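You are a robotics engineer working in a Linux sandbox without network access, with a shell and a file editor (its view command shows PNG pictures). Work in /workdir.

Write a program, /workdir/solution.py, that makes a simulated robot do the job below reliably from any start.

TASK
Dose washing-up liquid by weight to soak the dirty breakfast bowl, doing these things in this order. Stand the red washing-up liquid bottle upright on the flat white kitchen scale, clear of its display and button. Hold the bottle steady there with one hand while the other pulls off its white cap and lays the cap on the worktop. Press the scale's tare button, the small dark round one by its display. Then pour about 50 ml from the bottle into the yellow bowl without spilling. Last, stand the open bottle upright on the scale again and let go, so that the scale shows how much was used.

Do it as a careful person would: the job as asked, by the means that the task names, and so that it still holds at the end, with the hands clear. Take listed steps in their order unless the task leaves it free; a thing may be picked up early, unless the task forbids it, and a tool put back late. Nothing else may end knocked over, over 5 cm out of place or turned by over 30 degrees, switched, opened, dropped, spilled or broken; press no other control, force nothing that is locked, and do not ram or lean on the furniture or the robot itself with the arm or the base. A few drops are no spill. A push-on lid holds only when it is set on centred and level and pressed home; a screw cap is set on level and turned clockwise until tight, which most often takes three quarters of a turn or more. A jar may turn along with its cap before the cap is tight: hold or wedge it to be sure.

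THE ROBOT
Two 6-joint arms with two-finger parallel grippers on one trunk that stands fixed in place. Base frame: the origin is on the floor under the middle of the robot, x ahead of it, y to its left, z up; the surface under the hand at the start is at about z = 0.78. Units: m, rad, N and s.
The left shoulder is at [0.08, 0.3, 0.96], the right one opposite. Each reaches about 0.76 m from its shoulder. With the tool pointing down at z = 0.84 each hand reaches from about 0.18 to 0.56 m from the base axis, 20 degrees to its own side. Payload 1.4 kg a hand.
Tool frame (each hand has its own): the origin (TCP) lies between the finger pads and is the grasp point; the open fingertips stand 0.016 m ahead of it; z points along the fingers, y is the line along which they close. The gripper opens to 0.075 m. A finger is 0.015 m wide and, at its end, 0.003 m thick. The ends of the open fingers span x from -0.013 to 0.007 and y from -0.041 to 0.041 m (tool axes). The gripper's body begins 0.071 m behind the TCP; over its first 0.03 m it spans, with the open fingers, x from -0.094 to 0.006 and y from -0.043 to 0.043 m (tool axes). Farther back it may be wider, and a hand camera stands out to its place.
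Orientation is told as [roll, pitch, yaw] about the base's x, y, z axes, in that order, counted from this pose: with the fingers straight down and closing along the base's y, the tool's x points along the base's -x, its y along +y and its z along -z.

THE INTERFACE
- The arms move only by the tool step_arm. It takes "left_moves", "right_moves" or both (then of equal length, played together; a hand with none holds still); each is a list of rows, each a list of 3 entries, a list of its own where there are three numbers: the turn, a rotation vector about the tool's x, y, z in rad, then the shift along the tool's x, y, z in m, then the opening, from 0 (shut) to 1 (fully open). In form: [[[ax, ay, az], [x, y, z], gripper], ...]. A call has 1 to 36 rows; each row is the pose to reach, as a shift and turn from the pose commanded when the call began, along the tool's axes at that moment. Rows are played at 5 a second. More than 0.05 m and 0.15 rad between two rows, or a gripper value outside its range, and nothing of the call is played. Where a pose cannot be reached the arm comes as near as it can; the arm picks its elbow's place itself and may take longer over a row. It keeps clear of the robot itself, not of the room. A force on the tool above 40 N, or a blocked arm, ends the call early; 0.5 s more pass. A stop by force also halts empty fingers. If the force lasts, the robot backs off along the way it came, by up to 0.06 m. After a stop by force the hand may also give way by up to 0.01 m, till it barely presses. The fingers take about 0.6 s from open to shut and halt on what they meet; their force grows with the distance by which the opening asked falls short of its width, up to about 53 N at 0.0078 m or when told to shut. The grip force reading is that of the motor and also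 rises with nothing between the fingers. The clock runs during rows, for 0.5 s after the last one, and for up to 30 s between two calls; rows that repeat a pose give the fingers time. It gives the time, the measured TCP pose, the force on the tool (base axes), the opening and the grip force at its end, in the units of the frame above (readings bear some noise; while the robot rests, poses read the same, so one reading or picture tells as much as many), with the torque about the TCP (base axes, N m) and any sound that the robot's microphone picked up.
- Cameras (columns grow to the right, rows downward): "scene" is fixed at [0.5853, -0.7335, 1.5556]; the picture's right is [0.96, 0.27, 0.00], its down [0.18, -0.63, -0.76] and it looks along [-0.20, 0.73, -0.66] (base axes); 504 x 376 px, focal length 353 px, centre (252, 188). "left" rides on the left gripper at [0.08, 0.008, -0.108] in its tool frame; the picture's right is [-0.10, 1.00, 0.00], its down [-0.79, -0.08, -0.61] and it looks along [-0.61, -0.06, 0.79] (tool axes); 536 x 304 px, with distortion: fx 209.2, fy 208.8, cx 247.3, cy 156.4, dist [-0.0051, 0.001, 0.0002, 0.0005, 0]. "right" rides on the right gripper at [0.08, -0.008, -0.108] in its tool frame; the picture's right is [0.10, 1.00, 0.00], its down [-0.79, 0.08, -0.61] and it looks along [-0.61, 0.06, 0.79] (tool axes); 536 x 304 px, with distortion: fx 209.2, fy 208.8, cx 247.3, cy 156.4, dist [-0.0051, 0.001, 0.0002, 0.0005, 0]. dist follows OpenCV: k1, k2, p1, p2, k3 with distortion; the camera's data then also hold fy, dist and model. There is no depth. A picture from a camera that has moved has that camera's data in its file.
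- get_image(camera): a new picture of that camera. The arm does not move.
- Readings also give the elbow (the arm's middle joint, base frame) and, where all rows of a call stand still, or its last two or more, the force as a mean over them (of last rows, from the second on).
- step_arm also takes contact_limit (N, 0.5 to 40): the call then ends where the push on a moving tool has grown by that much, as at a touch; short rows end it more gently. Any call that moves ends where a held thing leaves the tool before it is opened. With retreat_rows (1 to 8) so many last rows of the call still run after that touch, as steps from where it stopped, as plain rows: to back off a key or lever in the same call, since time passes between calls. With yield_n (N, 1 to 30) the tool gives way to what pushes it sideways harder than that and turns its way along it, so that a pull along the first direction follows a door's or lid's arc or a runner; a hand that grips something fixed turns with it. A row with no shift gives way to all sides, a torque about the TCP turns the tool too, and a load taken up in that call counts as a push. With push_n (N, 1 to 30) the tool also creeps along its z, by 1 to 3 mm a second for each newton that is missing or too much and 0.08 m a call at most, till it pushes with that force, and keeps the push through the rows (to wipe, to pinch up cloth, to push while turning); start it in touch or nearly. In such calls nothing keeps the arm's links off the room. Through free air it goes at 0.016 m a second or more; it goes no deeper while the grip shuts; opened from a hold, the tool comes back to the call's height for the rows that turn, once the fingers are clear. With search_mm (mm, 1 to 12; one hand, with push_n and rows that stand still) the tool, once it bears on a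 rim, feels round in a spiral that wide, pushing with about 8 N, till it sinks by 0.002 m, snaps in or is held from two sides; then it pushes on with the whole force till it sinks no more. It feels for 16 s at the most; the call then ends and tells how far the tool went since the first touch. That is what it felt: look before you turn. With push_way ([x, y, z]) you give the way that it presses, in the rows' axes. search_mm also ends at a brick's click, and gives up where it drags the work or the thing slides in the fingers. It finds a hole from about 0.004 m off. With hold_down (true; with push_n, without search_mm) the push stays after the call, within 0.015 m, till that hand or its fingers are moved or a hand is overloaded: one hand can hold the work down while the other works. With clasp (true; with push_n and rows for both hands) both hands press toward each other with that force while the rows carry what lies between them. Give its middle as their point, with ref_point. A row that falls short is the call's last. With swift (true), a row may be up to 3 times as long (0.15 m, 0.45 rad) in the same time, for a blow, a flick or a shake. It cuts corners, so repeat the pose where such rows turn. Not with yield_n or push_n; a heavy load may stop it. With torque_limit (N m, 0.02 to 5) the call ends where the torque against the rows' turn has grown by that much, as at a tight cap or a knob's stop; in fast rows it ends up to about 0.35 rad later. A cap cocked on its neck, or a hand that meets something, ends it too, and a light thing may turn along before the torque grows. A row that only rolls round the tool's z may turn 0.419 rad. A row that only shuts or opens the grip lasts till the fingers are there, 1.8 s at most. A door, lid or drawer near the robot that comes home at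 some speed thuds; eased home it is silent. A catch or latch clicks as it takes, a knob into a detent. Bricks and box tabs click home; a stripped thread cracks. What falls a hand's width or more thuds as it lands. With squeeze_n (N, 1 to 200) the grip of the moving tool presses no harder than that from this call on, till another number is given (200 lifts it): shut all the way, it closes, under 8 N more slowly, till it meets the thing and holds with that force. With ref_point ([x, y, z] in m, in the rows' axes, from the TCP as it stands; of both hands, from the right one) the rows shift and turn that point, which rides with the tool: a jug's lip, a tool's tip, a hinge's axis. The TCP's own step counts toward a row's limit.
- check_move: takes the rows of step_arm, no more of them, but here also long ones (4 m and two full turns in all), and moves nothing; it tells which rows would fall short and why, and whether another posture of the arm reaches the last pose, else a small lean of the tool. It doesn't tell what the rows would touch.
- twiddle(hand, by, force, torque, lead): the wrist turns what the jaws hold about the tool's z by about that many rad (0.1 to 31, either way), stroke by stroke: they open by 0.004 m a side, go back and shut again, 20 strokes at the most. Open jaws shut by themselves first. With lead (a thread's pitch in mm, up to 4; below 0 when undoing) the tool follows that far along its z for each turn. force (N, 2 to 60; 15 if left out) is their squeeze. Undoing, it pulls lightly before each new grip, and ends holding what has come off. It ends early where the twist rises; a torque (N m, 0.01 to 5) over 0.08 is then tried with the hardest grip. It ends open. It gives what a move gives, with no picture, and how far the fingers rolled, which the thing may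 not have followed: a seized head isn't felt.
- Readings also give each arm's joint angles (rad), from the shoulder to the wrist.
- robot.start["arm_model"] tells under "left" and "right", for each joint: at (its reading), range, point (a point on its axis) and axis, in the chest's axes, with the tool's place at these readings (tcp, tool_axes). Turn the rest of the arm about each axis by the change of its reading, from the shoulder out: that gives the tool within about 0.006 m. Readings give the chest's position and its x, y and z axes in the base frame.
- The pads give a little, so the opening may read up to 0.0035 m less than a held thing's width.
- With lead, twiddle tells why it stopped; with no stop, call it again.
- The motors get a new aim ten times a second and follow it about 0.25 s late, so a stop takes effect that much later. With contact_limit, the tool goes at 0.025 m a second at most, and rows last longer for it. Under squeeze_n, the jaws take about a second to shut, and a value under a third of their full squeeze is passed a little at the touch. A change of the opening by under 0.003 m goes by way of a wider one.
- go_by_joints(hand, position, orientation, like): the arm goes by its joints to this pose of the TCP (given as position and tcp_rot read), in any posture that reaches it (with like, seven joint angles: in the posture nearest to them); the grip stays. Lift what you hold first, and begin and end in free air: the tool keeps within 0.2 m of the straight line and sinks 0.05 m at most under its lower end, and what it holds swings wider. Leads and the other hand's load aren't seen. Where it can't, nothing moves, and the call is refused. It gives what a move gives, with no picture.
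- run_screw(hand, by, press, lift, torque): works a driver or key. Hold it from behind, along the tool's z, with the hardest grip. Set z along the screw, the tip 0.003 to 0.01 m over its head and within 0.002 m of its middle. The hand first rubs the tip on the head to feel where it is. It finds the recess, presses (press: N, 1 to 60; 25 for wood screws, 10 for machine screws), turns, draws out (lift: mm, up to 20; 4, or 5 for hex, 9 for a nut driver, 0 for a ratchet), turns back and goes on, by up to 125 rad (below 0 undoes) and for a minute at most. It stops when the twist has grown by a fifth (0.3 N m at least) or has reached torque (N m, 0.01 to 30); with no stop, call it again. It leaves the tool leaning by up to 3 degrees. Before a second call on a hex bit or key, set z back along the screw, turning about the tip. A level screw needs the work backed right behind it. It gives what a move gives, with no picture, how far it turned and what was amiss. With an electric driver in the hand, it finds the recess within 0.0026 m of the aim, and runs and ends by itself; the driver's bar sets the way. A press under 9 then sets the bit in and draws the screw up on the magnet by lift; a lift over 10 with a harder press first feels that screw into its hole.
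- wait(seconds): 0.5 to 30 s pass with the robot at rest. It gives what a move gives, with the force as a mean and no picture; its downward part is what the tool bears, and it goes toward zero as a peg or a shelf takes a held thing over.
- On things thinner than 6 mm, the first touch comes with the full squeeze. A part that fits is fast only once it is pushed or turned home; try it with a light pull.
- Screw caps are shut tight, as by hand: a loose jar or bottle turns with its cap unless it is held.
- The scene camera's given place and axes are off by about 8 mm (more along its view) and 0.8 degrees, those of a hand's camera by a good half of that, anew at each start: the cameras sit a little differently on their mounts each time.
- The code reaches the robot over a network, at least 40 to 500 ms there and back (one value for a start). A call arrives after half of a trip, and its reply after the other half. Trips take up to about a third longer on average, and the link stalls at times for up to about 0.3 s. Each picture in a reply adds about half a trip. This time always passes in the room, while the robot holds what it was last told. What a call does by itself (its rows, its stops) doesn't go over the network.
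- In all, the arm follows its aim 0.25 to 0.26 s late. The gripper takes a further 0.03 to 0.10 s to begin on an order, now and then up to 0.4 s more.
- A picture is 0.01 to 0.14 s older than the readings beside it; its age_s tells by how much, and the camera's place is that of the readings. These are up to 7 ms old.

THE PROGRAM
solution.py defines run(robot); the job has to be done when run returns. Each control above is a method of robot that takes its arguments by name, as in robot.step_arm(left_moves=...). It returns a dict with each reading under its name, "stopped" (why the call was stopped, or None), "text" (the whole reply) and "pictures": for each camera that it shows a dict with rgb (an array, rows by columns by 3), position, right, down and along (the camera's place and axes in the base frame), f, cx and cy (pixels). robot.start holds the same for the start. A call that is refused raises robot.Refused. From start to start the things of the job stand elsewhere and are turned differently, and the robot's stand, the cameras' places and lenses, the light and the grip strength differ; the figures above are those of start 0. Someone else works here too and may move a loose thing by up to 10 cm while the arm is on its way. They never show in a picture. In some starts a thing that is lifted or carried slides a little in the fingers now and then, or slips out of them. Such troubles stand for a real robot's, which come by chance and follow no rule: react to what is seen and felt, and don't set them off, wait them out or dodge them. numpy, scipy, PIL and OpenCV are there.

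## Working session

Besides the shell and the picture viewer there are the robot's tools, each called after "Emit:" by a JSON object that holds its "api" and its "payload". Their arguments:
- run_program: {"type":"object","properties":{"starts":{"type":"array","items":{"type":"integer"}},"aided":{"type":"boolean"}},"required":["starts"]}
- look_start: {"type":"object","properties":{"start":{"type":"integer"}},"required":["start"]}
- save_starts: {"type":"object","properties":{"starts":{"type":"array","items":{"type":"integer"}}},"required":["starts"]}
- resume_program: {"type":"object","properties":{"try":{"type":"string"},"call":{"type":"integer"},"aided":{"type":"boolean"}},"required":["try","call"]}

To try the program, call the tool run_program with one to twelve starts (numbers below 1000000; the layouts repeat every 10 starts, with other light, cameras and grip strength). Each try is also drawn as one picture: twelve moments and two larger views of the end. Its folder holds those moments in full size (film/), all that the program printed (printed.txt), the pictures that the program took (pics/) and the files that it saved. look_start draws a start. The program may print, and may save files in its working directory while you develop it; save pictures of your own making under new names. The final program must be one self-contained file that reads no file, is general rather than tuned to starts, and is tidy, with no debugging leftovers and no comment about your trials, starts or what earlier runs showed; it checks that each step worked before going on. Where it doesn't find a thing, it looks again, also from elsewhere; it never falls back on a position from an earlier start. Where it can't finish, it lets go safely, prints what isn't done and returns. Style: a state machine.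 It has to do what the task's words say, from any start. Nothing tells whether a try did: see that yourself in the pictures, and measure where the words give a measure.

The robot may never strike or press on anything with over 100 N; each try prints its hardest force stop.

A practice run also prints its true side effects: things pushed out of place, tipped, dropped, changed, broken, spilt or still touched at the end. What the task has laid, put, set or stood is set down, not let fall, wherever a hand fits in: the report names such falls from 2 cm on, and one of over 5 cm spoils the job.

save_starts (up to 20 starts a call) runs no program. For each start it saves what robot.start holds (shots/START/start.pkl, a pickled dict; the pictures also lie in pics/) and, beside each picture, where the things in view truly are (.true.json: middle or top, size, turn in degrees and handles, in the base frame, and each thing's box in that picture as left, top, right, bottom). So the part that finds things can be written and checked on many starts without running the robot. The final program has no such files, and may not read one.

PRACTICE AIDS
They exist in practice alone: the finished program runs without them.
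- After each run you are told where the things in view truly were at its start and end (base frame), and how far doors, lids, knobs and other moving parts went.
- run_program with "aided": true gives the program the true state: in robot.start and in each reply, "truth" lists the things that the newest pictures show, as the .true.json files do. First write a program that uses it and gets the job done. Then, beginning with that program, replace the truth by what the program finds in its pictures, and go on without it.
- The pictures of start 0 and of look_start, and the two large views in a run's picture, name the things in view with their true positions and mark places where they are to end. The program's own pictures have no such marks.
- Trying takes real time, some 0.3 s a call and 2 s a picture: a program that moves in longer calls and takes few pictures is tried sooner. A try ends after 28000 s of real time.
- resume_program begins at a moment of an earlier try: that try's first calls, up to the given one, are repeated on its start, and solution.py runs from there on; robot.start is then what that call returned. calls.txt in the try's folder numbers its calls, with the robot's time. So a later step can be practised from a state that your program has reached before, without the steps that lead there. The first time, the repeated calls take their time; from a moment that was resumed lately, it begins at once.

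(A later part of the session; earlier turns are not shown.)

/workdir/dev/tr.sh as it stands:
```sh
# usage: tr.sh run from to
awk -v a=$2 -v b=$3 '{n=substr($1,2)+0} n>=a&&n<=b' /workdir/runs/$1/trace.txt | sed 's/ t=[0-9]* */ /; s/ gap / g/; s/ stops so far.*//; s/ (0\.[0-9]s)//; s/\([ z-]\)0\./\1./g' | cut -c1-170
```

Emit:
{"api": "run_program", "payload": {"starts": [38,48,50,51,52,53,54,55,56,58], "aided": true}}

```text
start 38: the program ran to its end; ended at 292 s after 213 calls; force stops 0; side effects: none; picture: runs/019_start38/film.png
truly, at the start (base frame, m): washing-up liquid bottle middle [0.444, 0.301, 0.885], turned -97.0 degrees; kitchen scale pan top [0.59, 0.078, 0.798], turned 0.0 degrees; kitchen scale tare button middle [0.645, -0.026, 0.799], slid to -0.0 (shut 0.0, open 0.002); breakfast bowl middle [0.436, -0.174, 0.814], turned 144.0 degrees; apple middle [0.63, -0.22, 0.813], turned -90.0 degrees; lid middle [0.645, -0.46, 0.839], turned -90.0 degrees; food box middle [0.645, -0.46, 0.81], turned -90.0 degrees; washing-up liquid cap middle [0.444, 0.301, 0.985], turned -97.0 degrees; rice cooker heat dial middle [0.733, -0.4, 0.832], turned to 210.0 degrees (shut 210.0, open 0.0); plastic cup middle [0.64, 0.58, 0.83], turned -90.0 degrees; kitchen scale middle [0.59, 0.06, 0.789], turned 0.0 degrees; teaspoon middle [0.65, 0.505, 0.787], turned 6.0 degrees; top cutlery unit drawer middle [0.629, 0.633, 0.668], slid to 0.0 (shut 0.0, open 0.595); mug middle [0.65, 0.74, 0.827], turned -100.0 degrees
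truly, at the end (base frame, m): washing-up liquid bottle middle [0.597, 0.087, 0.903], turned -93.0 degrees; kitchen scale pan top [0.59, 0.078, 0.798], turned 0.0 degrees; breakfast bowl middle [0.436, -0.174, 0.814], turned 144.0 degrees; washing-up liquid cap middle [0.427, 0.046, 0.789], turned -110.0 degrees
truly, parts that move: kitchen scale tare button slides from 0 (shut) to 2 (open) mm: -0 at the start, -0 to 0.5 on the way, -0 at the end; rice cooker heat dial turns from 210 (shut) to 0 (open) degrees: 210 at the start, 210 to 210 on the way, 210 at the end; top cutlery unit drawer slides from 0 (shut) to 595 (open) mm: 0 at the start, 0 to 0 on the way, 0 at the end; top pan unit pan drawer slides from 0 (shut) to 595 (open) mm: 0 at the start, 0 to 0 on the way, 0 at the end; syrup pump slides from 0 (shut) to 14 (open) mm: -0 at the start, -0 to -0 on the way, -0 at the end; dial turns from 0 (shut) to 355 (open) degrees: 0 at the start, 0 to 0 on the way, 0 at the end; crockery cupboard door turns from 0 (shut) to 90 (open) degrees: 0 at the start, 0 to 0 on the way, 0 at the end
Done: the scale shows that 52 g were used.

start 48: the program ran to its end; ended at 349 s after 262 calls; force stops 0; side effects: none; picture: runs/019_start48/film.png
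truly, at the start (base frame, m): washing-up liquid bottle middle [0.444, 0.301, 0.885], turned -97.0 degrees; kitchen scale pan top [0.59, 0.078, 0.798], turned 0.0 degrees; kitchen scale tare button middle [0.645, -0.026, 0.799], slid to -0.0 (shut 0.0, open 0.002); breakfast bowl middle [0.436, -0.174, 0.814], turned 144.0 degrees; apple middle [0.63, -0.22, 0.813], turned -90.0 degrees; lid middle [0.645, -0.46, 0.839], turned -90.0 degrees; food box middle [0.645, -0.46, 0.81], turned -90.0 degrees; top pan unit pan drawer middle [0.629, -0.37, 0.668], slid to 0.0 (shut 0.0, open 0.595); washing-up liquid cap middle [0.444, 0.301, 0.985], turned -97.0 degrees; rice cooker heat dial middle [0.733, -0.4, 0.832], turned to 210.0 degrees (shut 210.0, open 0.0); plastic cup middle [0.64, 0.58, 0.83], turned -90.0 degrees; kitchen scale middle [0.59, 0.06, 0.789], turned 0.0 degrees; teaspoon middle [0.65, 0.505, 0.787], turned 6.0 degrees; top cutlery unit drawer middle [0.629, 0.633, 0.668], slid to 0.0 (shut 0.0, open 0.595); mug middle [0.65, 0.74, 0.827], turned -100.0 degrees
truly, at the end (base frame, m): washing-up liquid bottle middle [0.595, 0.088, 0.903], turned -92.0 degrees; kitchen scale pan top [0.59, 0.078, 0.798], turned 0.0 degrees; breakfast bowl middle [0.436, -0.174, 0.814], turned 144.0 degrees; washing-up liquid cap middle [0.42, 0.052, 0.789], turned -129.0 degrees
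truly, parts that move: kitchen scale tare button slides from 0 (shut) to 2 (open) mm: -0 at the start, -0 to 0.6 on the way, -0 at the end; top pan unit pan drawer slides from 0 (shut) to 595 (open) mm: 0 at the start, 0 to 0 on the way, 0 at the end; rice cooker heat dial turns from 210 (shut) to 0 (open) degrees: 210 at the start, 210 to 210 on the way, 210 at the end; top cutlery unit drawer slides from 0 (shut) to 595 (open) mm: 0 at the start, 0 to 0 on the way, 0 at the end; syrup pump slides from 0 (shut) to 14 (open) mm: -0 at the start, -0 to -0 on the way, -0 at the end; dial turns from 0 (shut) to 355 (open) degrees: 0 at the start, 0 to 0 on the way, 0 at the end; crockery cupboard door turns from 0 (shut) to 90 (open) degrees: 0 at the start, 0 to 0 on the way, 0 at the end
Setback in dose: the bowl cannot be seen under the bottle
Done: the scale shows that 53 g were used.

start 50: the program ran to its end; ended at 1343 s after 736 calls; force stops 0; side effects: dirty bowl was pushed out of place; picture: runs/019_start50/film.png
truly, at the start (base frame, m): washing-up liquid bottle middle [0.498, 0.271, 0.885], turned -137.0 degrees; kitchen scale pan top [0.64, -0.022, 0.798], turned 0.0 degrees; kitchen scale tare button middle [0.695, -0.126, 0.799], slid to -0.0 (shut 0.0, open 0.002); breakfast bowl middle [0.514, -0.326, 0.814], turned -119.0 degrees; washing-up liquid cap middle [0.498, 0.271, 0.985], turned -137.0 degrees; apple middle [0.68, -0.32, 0.813], turned -90.0 degrees; kitchen scale middle [0.64, -0.04, 0.789], turned 0.0 degrees; top pan unit pan drawer middle [0.679, -0.47, 0.668], slid to 0.0 (shut 0.0, open 0.595); lid middle [0.695, -0.56, 0.839], turned -90.0 degrees; food box middle [0.695, -0.56, 0.81], turned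 -90.0 degrees; tea bag middle [0.72, 0.295, 0.791]; saucer middle [0.72, 0.295, 0.79], turned -90.0 degrees; plastic cup middle [0.69, 0.48, 0.83], turned -90.0 degrees; rice cooker heat dial middle [0.783, -0.5, 0.832], turned to 210.0 degrees (shut 210.0, open 0.0); teaspoon middle [0.7, 0.405, 0.787], turned 6.0 degrees
truly, at the end (base frame, m): washing-up liquid bottle middle [0.681, -0.015, 0.903], turned -112.0 degrees; kitchen scale pan top [0.64, -0.022, 0.798], turned 0.0 degrees; kitchen scale tare button middle [0.695, -0.126, 0.799], slid to -0.0 (shut 0.0, open 0.002); breakfast bowl middle [0.459, -0.403, 0.814], turned -115.0 degrees; washing-up liquid cap middle [0.494, -0.041, 0.789], turned -149.0 degrees
truly, parts that move: kitchen scale tare button slides from 0 (shut) to 2 (open) mm: -0 at the start, -0 to 1.2 on the way, -0 at the end; top pan unit pan drawer slides from 0 (shut) to 595 (open) mm: 0 at the start, 0 to 0 on the way, 0 at the end; rice cooker heat dial turns from 210 (shut) to 0 (open) degrees: 210 at the start, 210 to 210 on the way, 210 at the end; dial turns from 0 (shut) to 355 (open) degrees: 0 at the start, 0 to 0 on the way, 0 at the end; syrup pump slides from 0 (shut) to 14 (open) mm: -0 at the start, -0 to -0 on the way, -0 at the end
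Setback in dose: the bowl cannot be seen under the bottle
Setback in dose: the bowl cannot be seen under the bottle
Setback in carry_to_bowl: the bottle has slid down in the fingers
Setback in dose: the bowl cannot be seen under the bottle
Setback in carry_to_bowl: the bottle has slid down in the fingers
Setback in carry_to_bowl: the bottle has slid down in the fingers
Setback in dose: the bowl cannot be seen under the bottle
Setback in dose: the bowl cannot be seen under the bottle
Setback in dose: the bowl cannot be seen under the bottle
Not done: pour 50 ml; weigh the open bottle, with the hands clear.

start 51: the program ran to its end; ended at 350 s after 230 calls; force stops 0; side effects: none; picture: runs/019_start51/film.png
truly, at the start (base frame, m): washing-up liquid bottle middle [0.398, 0.266, 0.885], turned 131.0 degrees; kitchen scale pan top [0.54, -0.022, 0.798], turned 0.0 degrees; kitchen scale tare button middle [0.595, -0.126, 0.799], slid to -0.0 (shut 0.0, open 0.002); breakfast bowl middle [0.335, -0.252, 0.814], turned -2.0 degrees; washing-up liquid cap middle [0.398, 0.266, 0.985], turned 131.0 degrees; tea bag middle [0.62, 0.295, 0.791]; saucer middle [0.62, 0.295, 0.79], turned -90.0 degrees; teaspoon middle [0.6, 0.405, 0.787], turned 6.0 degrees; apple middle [0.58, -0.32, 0.813], turned -90.0 degrees; plastic cup middle [0.59, 0.48, 0.83], turned -90.0 degrees; syrup pump middle [0.701, 0.47, 0.967], slid to -0.0 (shut 0.0, open 0.014); chocolate syrup bottle middle [0.715, 0.47, 0.86], turned 0.0 degrees; kitchen scale middle [0.54, -0.04, 0.789], turned 0.0 degrees; teapot middle [0.805, 0.31, 0.839], turned -65.0 degrees; teapot lid middle [0.807, 0.307, 0.909], turned -65.0 degrees; lid middle [0.595, -0.56, 0.839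], turned -90.0 degrees
truly, at the end (base frame, m): washing-up liquid bottle middle [0.544, -0.019, 0.903], turned 134.0 degrees; kitchen scale pan top [0.54, -0.022, 0.798], turned 0.0 degrees; kitchen scale tare button middle [0.595, -0.126, 0.799], slid to -0.0 (shut 0.0, open 0.002); breakfast bowl middle [0.335, -0.252, 0.814], turned -2.0 degrees; washing-up liquid cap middle [0.382, -0.017, 0.789], turned 98.0 degrees
truly, parts that move: kitchen scale tare button slides from 0 (shut) to 2 (open) mm: -0 at the start, -0 to 0.4 on the way, -0 at the end; syrup pump slides from 0 (shut) to 14 (open) mm: -0 at the start, -0 to -0 on the way, -0 at the end; rice cooker heat dial turns from 210 (shut) to 0 (open) degrees: 210 at the start, 210 to 210 on the way, 210 at the end; dial turns from 0 (shut) to 355 (open) degrees: 0 at the start, 0 to 0 on the way, 0 at the end
Done: the scale shows that 48 g were used.

start 52: the program ran to its end; ended at 479 s after 270 calls; force stops 0; side effects: none; picture: runs/019_start52/film.png
truly, at the start (base frame, m): washing-up liquid bottle middle [0.436, 0.319, 0.885], turned 62.0 degrees; kitchen scale pan top [0.59, 0.028, 0.798], turned 0.0 degrees; breakfast bowl middle [0.487, -0.276, 0.814], turned 77.0 degrees; apple middle [0.63, -0.27, 0.813], turned -90.0 degrees; washing-up liquid cap middle [0.436, 0.319, 0.985], turned 62.0 degrees; lid middle [0.645, -0.51, 0.839], turned -90.0 degrees; food box middle [0.645, -0.51, 0.81], turned -90.0 degrees; rice cooker heat dial middle [0.733, -0.45, 0.832], turned to 210.0 degrees (shut 210.0, open 0.0); plastic cup middle [0.64, 0.53, 0.83], turned -90.0 degrees; kitchen scale middle [0.59, 0.01, 0.789], turned 0.0 degrees; top cutlery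 unit drawer middle [0.629, 0.583, 0.668], slid to 0.0 (shut 0.0, open 0.595); teaspoon middle [0.65, 0.455, 0.787], turned 6.0 degrees
truly, at the end (base frame, m): washing-up liquid bottle middle [0.615, 0.019, 0.903], turned 59.0 degrees; kitchen scale pan top [0.59, 0.028, 0.798], turned 0.0 degrees; kitchen scale tare button middle [0.645, -0.076, 0.799], slid to -0.0 (shut 0.0, open 0.002); breakfast bowl middle [0.487, -0.276, 0.814], turned 77.0 degrees; washing-up liquid cap middle [0.438, -0.002, 0.789], turned 37.0 degrees
truly, parts that move: rice cooker heat dial turns from 210 (shut) to 0 (open) degrees: 210 at the start, 210 to 210 on the way, 210 at the end; top cutlery unit drawer slides from 0 (shut) to 595 (open) mm: 0 at the start, 0 to 0 on the way, 0 at the end; top pan unit pan drawer slides from 0 (shut) to 595 (open) mm: 0 at the start, 0 to 0 on the way, 0 at the end; syrup pump slides from 0 (shut) to 14 (open) mm: -0 at the start, -0 to -0 on the way, -0 at the end; dial turns from 0 (shut) to 355 (open) degrees: 0 at the start, 0 to 0 on the way, 0 at the end; kitchen scale tare button slides from 0 (shut) to 2 (open) mm: -0 at the start, -0 to 1.4 on the way, -0 at the end; crockery cupboard door turns from 0 (shut) to 90 (open) degrees: 0 at the start, 0 to 0 on the way, 0 at the end
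Setback in steady: the pictures do not agree on where the bottle is
Done: the scale shows that 52 g were used.

start 53: the program ran to its end; ended at 378 s after 252 calls; force stops 0; side effects: none; picture: runs/019_start53/film.png
truly, at the start (base frame, m): washing-up liquid bottle middle [0.45, 0.284, 0.885], turned -15.0 degrees; kitchen scale pan top [0.54, 0.028, 0.798], turned 0.0 degrees; kitchen scale tare button middle [0.595, -0.076, 0.799], slid to -0.0 (shut 0.0, open 0.002); breakfast bowl middle [0.424, -0.259, 0.814], turned -176.0 degrees; washing-up liquid cap middle [0.45, 0.284, 0.985], turned -15.0 degrees; apple middle [0.58, -0.27, 0.813], turned -90.0 degrees; lid middle [0.595, -0.51, 0.839], turned -90.0 degrees; food box middle [0.595, -0.51, 0.81], turned -90.0 degrees; tea bag middle [0.62, 0.345, 0.791]; saucer middle [0.62, 0.345, 0.79], turned -90.0 degrees; kitchen scale middle [0.54, 0.01, 0.789], turned 0.0 degrees; teaspoon middle [0.6, 0.455, 0.787], turned 6.0 degrees; plastic cup middle [0.59, 0.53, 0.83], turned -90.0 degrees; rice cooker middle [0.813, -0.45, 0.875], turned -90.0 degrees; rice cooker lid middle [0.813, -0.45, 0.995], turned -90.0 degrees
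truly, at the end (base frame, m): washing-up liquid bottle middle [0.546, 0.034, 0.903], turned -17.0 degrees; kitchen scale pan top [0.54, 0.028, 0.798], turned 0.0 degrees; kitchen scale tare button middle [0.595, -0.076, 0.799], slid to -0.0 (shut 0.0, open 0.002); breakfast bowl middle [0.424, -0.259, 0.814], turned -176.0 degrees; washing-up liquid cap middle [0.386, 0.002, 0.789], turned -60.0 degrees
truly, parts that move: kitchen scale tare button slides from 0 (shut) to 2 (open) mm: -0 at the start, -0 to 1 on the way, -0 at the end; syrup pump slides from 0 (shut) to 14 (open) mm: -0 at the start, -0 to -0 on the way, -0 at the end; dial turns from 0 (shut) to 355 (open) degrees: 0 at the start, 0 to 0 on the way, 0 at the end; rice cooker heat dial turns from 210 (shut) to 0 (open) degrees: 210 at the start, 210 to 210 on the way, 210 at the end
Setback in fetch: the bottle is not where it was
Setback in dose: the bowl cannot be seen under the bottle
Done: the scale shows that 50 g were used.

start 54: the program ran to its end; ended at 6074 s after 5333 calls; force stops 0; side effects: none; picture: runs/019_start54/film.png
truly, at the start (base frame, m): washing-up liquid bottle middle [0.476, 0.284, 0.885], turned -67.0 degrees; kitchen scale pan top [0.64, 0.028, 0.798], turned 0.0 degrees; kitchen scale tare button middle [0.695, -0.076, 0.799], slid to -0.0 (shut 0.0, open 0.002); breakfast bowl middle [0.436, -0.183, 0.814], turned 100.0 degrees; washing-up liquid cap middle [0.476, 0.284, 0.985], turned -67.0 degrees; apple middle [0.68, -0.27, 0.813], turned -90.0 degrees; lid middle [0.695, -0.51, 0.839], turned -90.0 degrees; food box middle [0.695, -0.51, 0.81], turned -90.0 degrees; top pan unit pan drawer middle [0.679, -0.42, 0.668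], slid to 0.0 (shut 0.0, open 0.595); kitchen scale middle [0.64, 0.01, 0.789], turned 0.0 degrees; rice cooker heat dial middle [0.783, -0.45, 0.832], turned to 210.0 degrees (shut 210.0, open 0.0); tea bag middle [0.72, 0.345, 0.791]; saucer middle [0.72, 0.345, 0.79], turned -90.0 degrees
truly, at the end (base frame, m): washing-up liquid bottle middle [0.67, -0.018, 0.903], turned -56.0 degrees; kitchen scale pan top [0.64, 0.028, 0.798], turned 0.0 degrees; kitchen scale tare button middle [0.695, -0.076, 0.799], slid to -0.0 (shut 0.0, open 0.002); breakfast bowl middle [0.414, -0.193, 0.814], turned 120.0 degrees
truly, parts that move: kitchen scale tare button slides from 0 (shut) to 2 (open) mm: -0 at the start, -0 to -0 on the way, -0 at the end; top pan unit pan drawer slides from 0 (shut) to 595 (open) mm: 0 at the start, 0 to 0 on the way, 0 at the end; rice cooker heat dial turns from 210 (shut) to 0 (open) degrees: 210 at the start, 210 to 210 on the way, 210 at the end; top cutlery unit drawer slides from 0 (shut) to 595 (open) mm: 0 at the start, 0 to 0 on the way, 0 at the end; syrup pump slides from 0 (shut) to 14 (open) mm: -0 at the start, -0 to -0 on the way, -0 at the end; dial turns from 0 (shut) to 355 (open) degrees: 0 at the start, 0 to 0 on the way, 0 at the end
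Setback in fetch: the pictures do not agree on where the bottle is
Setback in fetch: the pictures do not agree on where the bottle is
Setback in fetch: the pictures do not agree on where the bottle is
Setback in fetch: the pictures do not agree on where the bottle is
Setback in fetch: the pictures do not agree on where the bottle is
Setback in fetch: the pictures do not agree on where the bottle is
Setback in fetch: the pictures do not agree on where the bottle is
Setback in fetch: the pictures do not agree on where the bottle is
Setback in fetch: the pictures do not agree on where the bottle is
Not done: stand the bottle on the scale; pull off the cap; lay the cap on the worktop; tare the scale; pour 50 ml; weigh the open bottle, with the hands clear.

start 55: the program ran to its end; ended at 415 s after 302 calls; force stops 0; side effects: none; picture: runs/019_start55/film.png
truly, at the start (base frame, m): washing-up liquid bottle middle [0.485, 0.211, 0.885], turned -136.0 degrees; kitchen scale pan top [0.64, -0.022, 0.798], turned 0.0 degrees; kitchen scale tare button middle [0.695, -0.126, 0.799], slid to -0.0 (shut 0.0, open 0.002); breakfast bowl middle [0.54, -0.287, 0.814], turned -84.0 degrees; washing-up liquid cap middle [0.485, 0.211, 0.985], turned -136.0 degrees; apple middle [0.68, -0.32, 0.813], turned -90.0 degrees; kitchen scale middle [0.64, -0.04, 0.789], turned 0.0 degrees; top pan unit pan drawer middle [0.679, -0.47, 0.668], slid to 0.0 (shut 0.0, open 0.595); lid middle [0.695, -0.56, 0.839], turned -90.0 degrees; food box middle [0.695, -0.56, 0.81], turned -90.0 degrees; tea bag middle [0.72, 0.295, 0.791]; saucer middle [0.72, 0.295, 0.79], turned -90.0 degrees; plastic cup middle [0.69, 0.48, 0.83], turned -90.0 degrees;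 teaspoon middle [0.7, 0.405, 0.787], turned 6.0 degrees; rice cooker heat dial middle [0.783, -0.5, 0.832], turned to 210.0 degrees (shut 210.0, open 0.0)
truly, at the end (base frame, m): washing-up liquid bottle middle [0.647, -0.017, 0.903], turned -141.0 degrees; kitchen scale pan top [0.64, -0.022, 0.798], turned 0.0 degrees; kitchen scale tare button middle [0.695, -0.126, 0.799], slid to -0.0 (shut 0.0, open 0.002); breakfast bowl middle [0.54, -0.287, 0.814], turned -84.0 degrees; washing-up liquid cap middle [0.479, -0.036, 0.789], turned 175.0 degrees
truly, parts that move: kitchen scale tare button slides from 0 (shut) to 2 (open) mm: -0 at the start, -0 to 1.2 on the way, -0 at the end; top pan unit pan drawer slides from 0 (shut) to 595 (open) mm: 0 at the start, 0 to 0 on the way, 0 at the end; rice cooker heat dial turns from 210 (shut) to 0 (open) degrees: 210 at the start, 210 to 210 on the way, 210 at the end; top cutlery unit drawer slides from 0 (shut) to 595 (open) mm: 0 at the start, 0 to 0 on the way, 0 at the end; syrup pump slides from 0 (shut) to 14 (open) mm: -0 at the start, -0 to -0 on the way, -0 at the end; dial turns from 0 (shut) to 355 (open) degrees: 0 at the start, 0 to 0 on the way, 0 at the end
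Setback in fetch: the bottle is not where it was
Done: the scale shows that 57 g were used.

start 56: the program ran to its end; ended at 322 s after 201 calls; force stops 0; side effects: none; picture: runs/019_start56/film.png
truly, at the start (base frame, m): washing-up liquid bottle middle [0.471, 0.287, 0.885], turned 136.0 degrees; kitchen scale pan top [0.54, 0.028, 0.798], turned 0.0 degrees; kitchen scale tare button middle [0.595, -0.076, 0.799], slid to -0.0 (shut 0.0, open 0.002); breakfast bowl middle [0.448, -0.214, 0.814], turned -6.0 degrees; washing-up liquid cap middle [0.471, 0.287, 0.985], turned 136.0 degrees; apple middle [0.58, -0.27, 0.813], turned -90.0 degrees; lid middle [0.595, -0.51, 0.839], turned -90.0 degrees; food box middle [0.595, -0.51, 0.81], turned -90.0 degrees; rice cooker heat dial middle [0.683, -0.45, 0.832], turned to 210.0 degrees (shut 210.0, open 0.0); saucer middle [0.62, 0.345, 0.79], turned -90.0 degrees; kitchen scale middle [0.54, 0.01, 0.789], turned 0.0 degrees; plastic cup middle [0.59, 0.53, 0.83], turned -90.0 degrees; rice cooker middle [0.813, -0.45, 0.875], turned -90.0 degrees
truly, at the end (base frame, m): washing-up liquid bottle middle [0.543, 0.032, 0.903], turned 115.0 degrees; kitchen scale pan top [0.54, 0.028, 0.798], turned 0.0 degrees; kitchen scale tare button middle [0.595, -0.076, 0.799], slid to -0.0 (shut 0.0, open 0.002); breakfast bowl middle [0.448, -0.214, 0.814], turned -6.0 degrees; washing-up liquid cap middle [0.388, 0.008, 0.789], turned 93.0 degrees
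truly, parts that move: kitchen scale tare button slides from 0 (shut) to 2 (open) mm: -0 at the start, -0 to 0.8 on the way, -0 at the end; rice cooker heat dial turns from 210 (shut) to 0 (open) degrees: 210 at the start, 210 to 210 on the way, 210 at the end; syrup pump slides from 0 (shut) to 14 (open) mm: -0 at the start, -0 to -0 on the way, -0 at the end; dial turns from 0 (shut) to 355 (open) degrees: 0 at the start, 0 to 0 on the way, 0 at the end
Done: the scale shows that 50 g were used.

start 58: the program ran to its end; ended at 1466 s after 1307 calls; force stops 0; side effects: washing up liquid/cap tipped; picture: runs/019_start58/film.png
truly, at the start (base frame, m): washing-up liquid bottle middle [0.444, 0.301, 0.885], turned -97.0 degrees; kitchen scale pan top [0.59, 0.078, 0.798], turned 0.0 degrees; breakfast bowl middle [0.436, -0.174, 0.814], turned 144.0 degrees; apple middle [0.63, -0.22, 0.813], turned -90.0 degrees; lid middle [0.645, -0.46, 0.839], turned -90.0 degrees; food box middle [0.645, -0.46, 0.81], turned -90.0 degrees; washing-up liquid cap middle [0.444, 0.301, 0.985], turned -97.0 degrees; rice cooker heat dial middle [0.733, -0.4, 0.832], turned to 210.0 degrees (shut 210.0, open 0.0); plastic cup middle [0.64, 0.58, 0.83], turned -90.0 degrees; kitchen scale middle [0.59, 0.06, 0.789], turned 0.0 degrees; teaspoon middle [0.65, 0.505, 0.787], turned 6.0 degrees; mug middle [0.65, 0.74, 0.827], turned -100.0 degrees; top cutlery unit drawer middle [0.629, 0.633, 0.668], slid to 0.0 (shut 0.0, open 0.595)
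truly, at the end (base frame, m): washing-up liquid bottle middle [0.586, 0.101, 0.903], turned -127.0 degrees; kitchen scale pan top [0.59, 0.078, 0.798], turned 0.0 degrees; kitchen scale tare button middle [0.645, -0.026, 0.799], slid to -0.0 (shut 0.0, open 0.002); breakfast bowl middle [0.436, -0.174, 0.814], turned 144.0 degrees; washing-up liquid cap middle [0.487, 0.106, 0.789], turned 12.0 degrees
truly, parts that move: rice cooker heat dial turns from 210 (shut) to 0 (open) degrees: 210 at the start, 210 to 210 on the way, 210 at the end; top cutlery unit drawer slides from 0 (shut) to 595 (open) mm: 0 at the start, 0 to 0 on the way, 0 at the end; top pan unit pan drawer slides from 0 (shut) to 595 (open) mm: 0 at the start, 0 to 0 on the way, 0 at the end; dial turns from 0 (shut) to 355 (open) degrees: 0 at the start, 0 to 0 on the way, 0 at the end; kitchen scale tare button slides from 0 (shut) to 2 (open) mm: -0 at the start, -0 to -0 on the way, -0 at the end; syrup pump slides from 0 (shut) to 14 (open) mm: -0 at the start, -0 to -0 on the way, -0 at the end
Setback in place: the bottle has slid down in the fingers
Setback in place: the bottle has slid down in the fingers
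Setback in place: the bottle has slid down in the fingers
Setback in place: the bottle has slid down in the fingers
Setback in place: the bottle has slid down in the fingers
Setback in place: the bottle has slid down in the fingers
Setback in place: the bottle has slid down in the fingers
Setback in recover: stopped in row 2 (left hand): the held thing left the tool; the commanded pose is now the measured one
Setback in uncap: the bottle is not where it was
Not done: pull off the cap; lay the cap on the worktop; tare the scale; pour 50 ml; weigh the open bottle, with the hands clear.
```

```bash
cd /workdir; for r in 54 58 50; do echo "== $r"; grep -E '==' runs/019_start$r/trace.txt | head -42 | awk '{printf "%s %s; ", $1,$4}'; echo; grep -E ' bottle .* bowl ' runs/019_start$r/trace.txt | head -8 | cut -c1-170 | sed 's/ 0\./ ./g; s/ true.*//'; done; sh dev/tr.sh 019_start54 8 75 | grep -v -E ' [lr] [0-9]*r'
```

```text
== 54
#0 PREPARE; #8 SURVEY; #9 FETCH; #23 PLACE; #36 SURVEY; #37 FETCH; #51 PLACE; #65 SURVEY; #66 FETCH; #81 PLACE; #97 SURVEY; #98 FETCH; #112 PLACE; #128 SURVEY; #129 FETCH; #143 PLACE; #160 SURVEY; #161 FETCH; #176 RECOVER; #177 SURVEY; #178 FETCH; #192 PLACE; #208 SURVEY; #209 FETCH; #223 PLACE; #239 SURVEY; #240 FETCH; #256 RECOVER; #257 SURVEY; #258 FETCH; #272 PLACE; #288 SURVEY; #289 FETCH; #303 PLACE; #319 SURVEY; #320 FETCH; #334 PLACE; #349 SURVEY; #350 FETCH; #364 PLACE; #378 SURVEY; #379 FETCH; 
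#9 t=11   bottle .503 .267 .780 bowl .465 -0.198 .848 pan .672 .008 .798 yaw 0
#37 t=46   bottle .686 -0.065 .798 bowl .459 -0.226 .848 pan .664 -0.020 .798 yaw 0
#66 t=80   bottle .696 -0.069 .798 bowl .452 -0.230 .848 pan .664 -0.020 .798 yaw 0
#98 t=115   bottle .696 -0.065 .798 bowl .445 -0.234 .848 pan .664 -0.020 .798 yaw 0
#129 t=150   bottle .697 -0.067 .798 bowl .444 -0.235 .848 pan .664 -0.020 .798 yaw 0
#161 t=186   bottle .698 -0.065 .798 bowl .442 -0.235 .848 pan .664 -0.020 .798 yaw 0
#178 t=205   bottle .698 -0.065 .798 bowl .442 -0.236 .848 pan .664 -0.020 .798 yaw 0
#209 t=239   bottle .694 -0.066 .798 bowl .442 -0.236 .848 pan .664 -0.020 .798 yaw 0
== 58
#0 PREPARE; #8 SURVEY; #16 CHECK_SCALE; #22 FETCH; #37 PLACE; #50 SURVEY; #51 FETCH; #66 PLACE; #80 SURVEY; #81 FETCH; #95 PLACE; #96 RECOVER; #105 SURVEY; #106 FETCH; #121 PLACE; #136 SURVEY; #137 FETCH; #152 PLACE; #153 RECOVER; #162 SURVEY; #163 FETCH; #178 PLACE; #192 SURVEY; #193 FETCH; #207 PLACE; #208 RECOVER; #218 SURVEY; #219 FETCH; #233 PLACE; #247 SURVEY; #248 FETCH; #264 PLACE; #279 SURVEY; #280 FETCH; #296 PLACE; #297 RECOVER; #306 SURVEY; #307 FETCH; #321 PLACE; #335 SURVEY; #336 FETCH; #351 PLACE; 
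#16 t=26   bottle .464 .269 .780 bowl .459 -0.227 .848 pan .609 .059 .798 yaw 0
#51 t=81   bottle .625 .044 .798 bowl .459 -0.227 .848 pan .590 .086 .798 yaw 0
#81 t=113   bottle .624 .044 .798 bowl .459 -0.227 .848 pan .590 .086 .798 yaw 0
#106 t=142   bottle .620 .051 .798 bowl .459 -0.227 .848 pan .590 .086 .798 yaw 0
#137 t=176   bottle .627 .042 .798 bowl .459 -0.227 .848 pan .590 .086 .798 yaw 0
#163 t=206   bottle .627 .044 .798 bowl .460 -0.227 .848 pan .590 .086 .798 yaw 0
#193 t=238   bottle .621 .044 .798 bowl .459 -0.227 .848 pan .590 .086 .798 yaw 0
#219 t=267   bottle .614 .050 .798 bowl .459 -0.227 .848 pan .590 .086 .798 yaw 0
== 50
#0 PREPARE; #8 SURVEY; #16 CHECK_SCALE; #22 FETCH; #36 PLACE; #50 SURVEY; #58 CHECK_SCALE; #63 STEADY; #75 UNCAP; #94 LAY_CAP; #104 RELEASE; #109 TARE; #130 LIFT; #144 CARRY_TO_BOWL; #152 DOSE; #161 RECOVER; #177 SURVEY; #185 CHECK_SCALE; #191 LIFT; #206 CARRY_TO_BOWL; #213 DOSE; #250 RECOVER; #267 SURVEY; #275 CHECK_SCALE; #281 WEIGH; #289 LIFT; #302 CARRY_TO_BOWL; #306 RECOVER; #319 SURVEY; #327 CHECK_SCALE; #333 FETCH; #348 PLACE; #365 SURVEY; #373 CHECK_SCALE; #379 WEIGH; #387 LIFT; #402 CARRY_TO_BOWL; #409 DOSE; #415 RECOVER; #431 SURVEY; #439 CHECK_SCALE; #445 WEIGH; 
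#16 t=29   bottle .485 .287 .780 bowl .500 -0.319 .848 pan .642 -0.026 .798 yaw -10
#58 t=114   bottle .672 -0.038 .798 bowl .509 -0.334 .848 pan .667 -0.036 .798 yaw -10
#185 t=334   bottle .677 -0.016 .798 bowl .506 -0.320 .848 pan .647 -0.007 .798 yaw -5
#275 t=495   bottle .676 -0.017 .798 bowl .507 -0.321 .848 pan .651 -0.019 .798 yaw -5
#327 t=591   bottle .689 -0.012 .798 bowl .452 -0.398 .848 pan .651 -0.021 .798 yaw -5
#373 t=668   bottle .659 -0.009 .798 bowl .452 -0.396 .848 pan .651 -0.018 .798 yaw -5
#439 t=795   bottle .662 -0.011 .798 bowl .453 -0.399 .848 pan .649 -0.023 .798 yaw -5
#485 t=876   bottle .659 -0.017 .798 bowl .452 -0.399 .848 pan .650 -0.020 .798 yaw -5
#8 == SURVEY | B .476 .284 .885 0d z.78
#9 find_bottle .507 .258 .873 lean -.5 -.6 q .8924 1
#9 find_bowl .456 -.162 .878 
#9 find_scale .727 -.096 .800 rot 0 0 0 q .8179 (1.4s)
#9 bottle .503 .267 .780 bowl .465 -.198 .848 pan .672 .008 .798 yaw 0 true bowl .436 -.183 .814 scale .640 .010 .789
#9 == FETCH | B .476 .284 .885 0d z.78
#11 find_bottle .477 .293 .878 lean -1.1 -4.2 q .8980 .8893
#13 find_bottle .477 .287 .880 lean -.9 -4.2 q .7931 .8904
#15 find_bottle .477 .284 .879 lean -2.0 -3.5 q .7357 .9387
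#18 find_bottle .477 .284 .880 lean -1.5 -3.6 q .7154 .9439
#22 bottle_sag -.04 
#23 == PLACE | B .474 .284 .939 1d z.833
#24 bottle_sag -.04 
#24 find_scale .719 -.124 .800 rot 0 0 0 q .8209
#26 bottle_sag -.032 
#36 == SURVEY | B .662 -.019 .903 0d z.798
#37 find_bottle .688 -.069 .898 lean -1.2 1.2 q .8418 .9998
#37 find_bowl .451 -.193 .876 
#37 find_scale None q .2993
#37 bottle .686 -.065 .798 bowl .459 -.226 .848 pan .664 -.020 .798 yaw 0 true bowl .436 -.183 .814 scale .640 .010 .789
#37 == FETCH | B .662 -.019 .903 0d z.798
#39 find_bottle .663 -.022 .905 lean .3 -.7 q .8700 .8722
#41 find_bottle .661 -.017 .903 lean .5 -1.7 q .8559 .8921
#44 find_bottle .661 -.019 .901 lean -.6 -1.5 q .7206 .9443
#47 find_bottle .661 -.019 .900 lean -.2 -1.5 q .3776 .3266 (1.1s)
#50 bottle_sag -.04 
#51 == PLACE | B .661 -.021 .945 2d z.839
#52 bottle_sag -.04 
#52 find_scale None q -0
#54 bottle_sag -.04 
#65 == SURVEY | B .670 -.019 .903 0d z.798
#66 find_bottle .713 -.103 .870 lean -.5 -1.8 q .8038 1
#66 find_bowl .440 -.186 .884 
#66 find_scale None q .4131
#66 bottle .696 -.069 .798 bowl .452 -.230 .848 pan .664 -.020 .798 yaw 0 true bowl .428 -.187 .814 scale .640 .010 .789
#66 == FETCH | B .670 -.019 .903 0d z.798
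#68 find_bottle .670 -.023 .904 lean .2 -.7 q .8600 .8757
#70 find_bottle .668 -.018 .903 lean -.1 -1.8 q .8142 .8917
#73 find_bottle .669 -.020 .903 lean -.4 -1.3 q .6970 .9089
```

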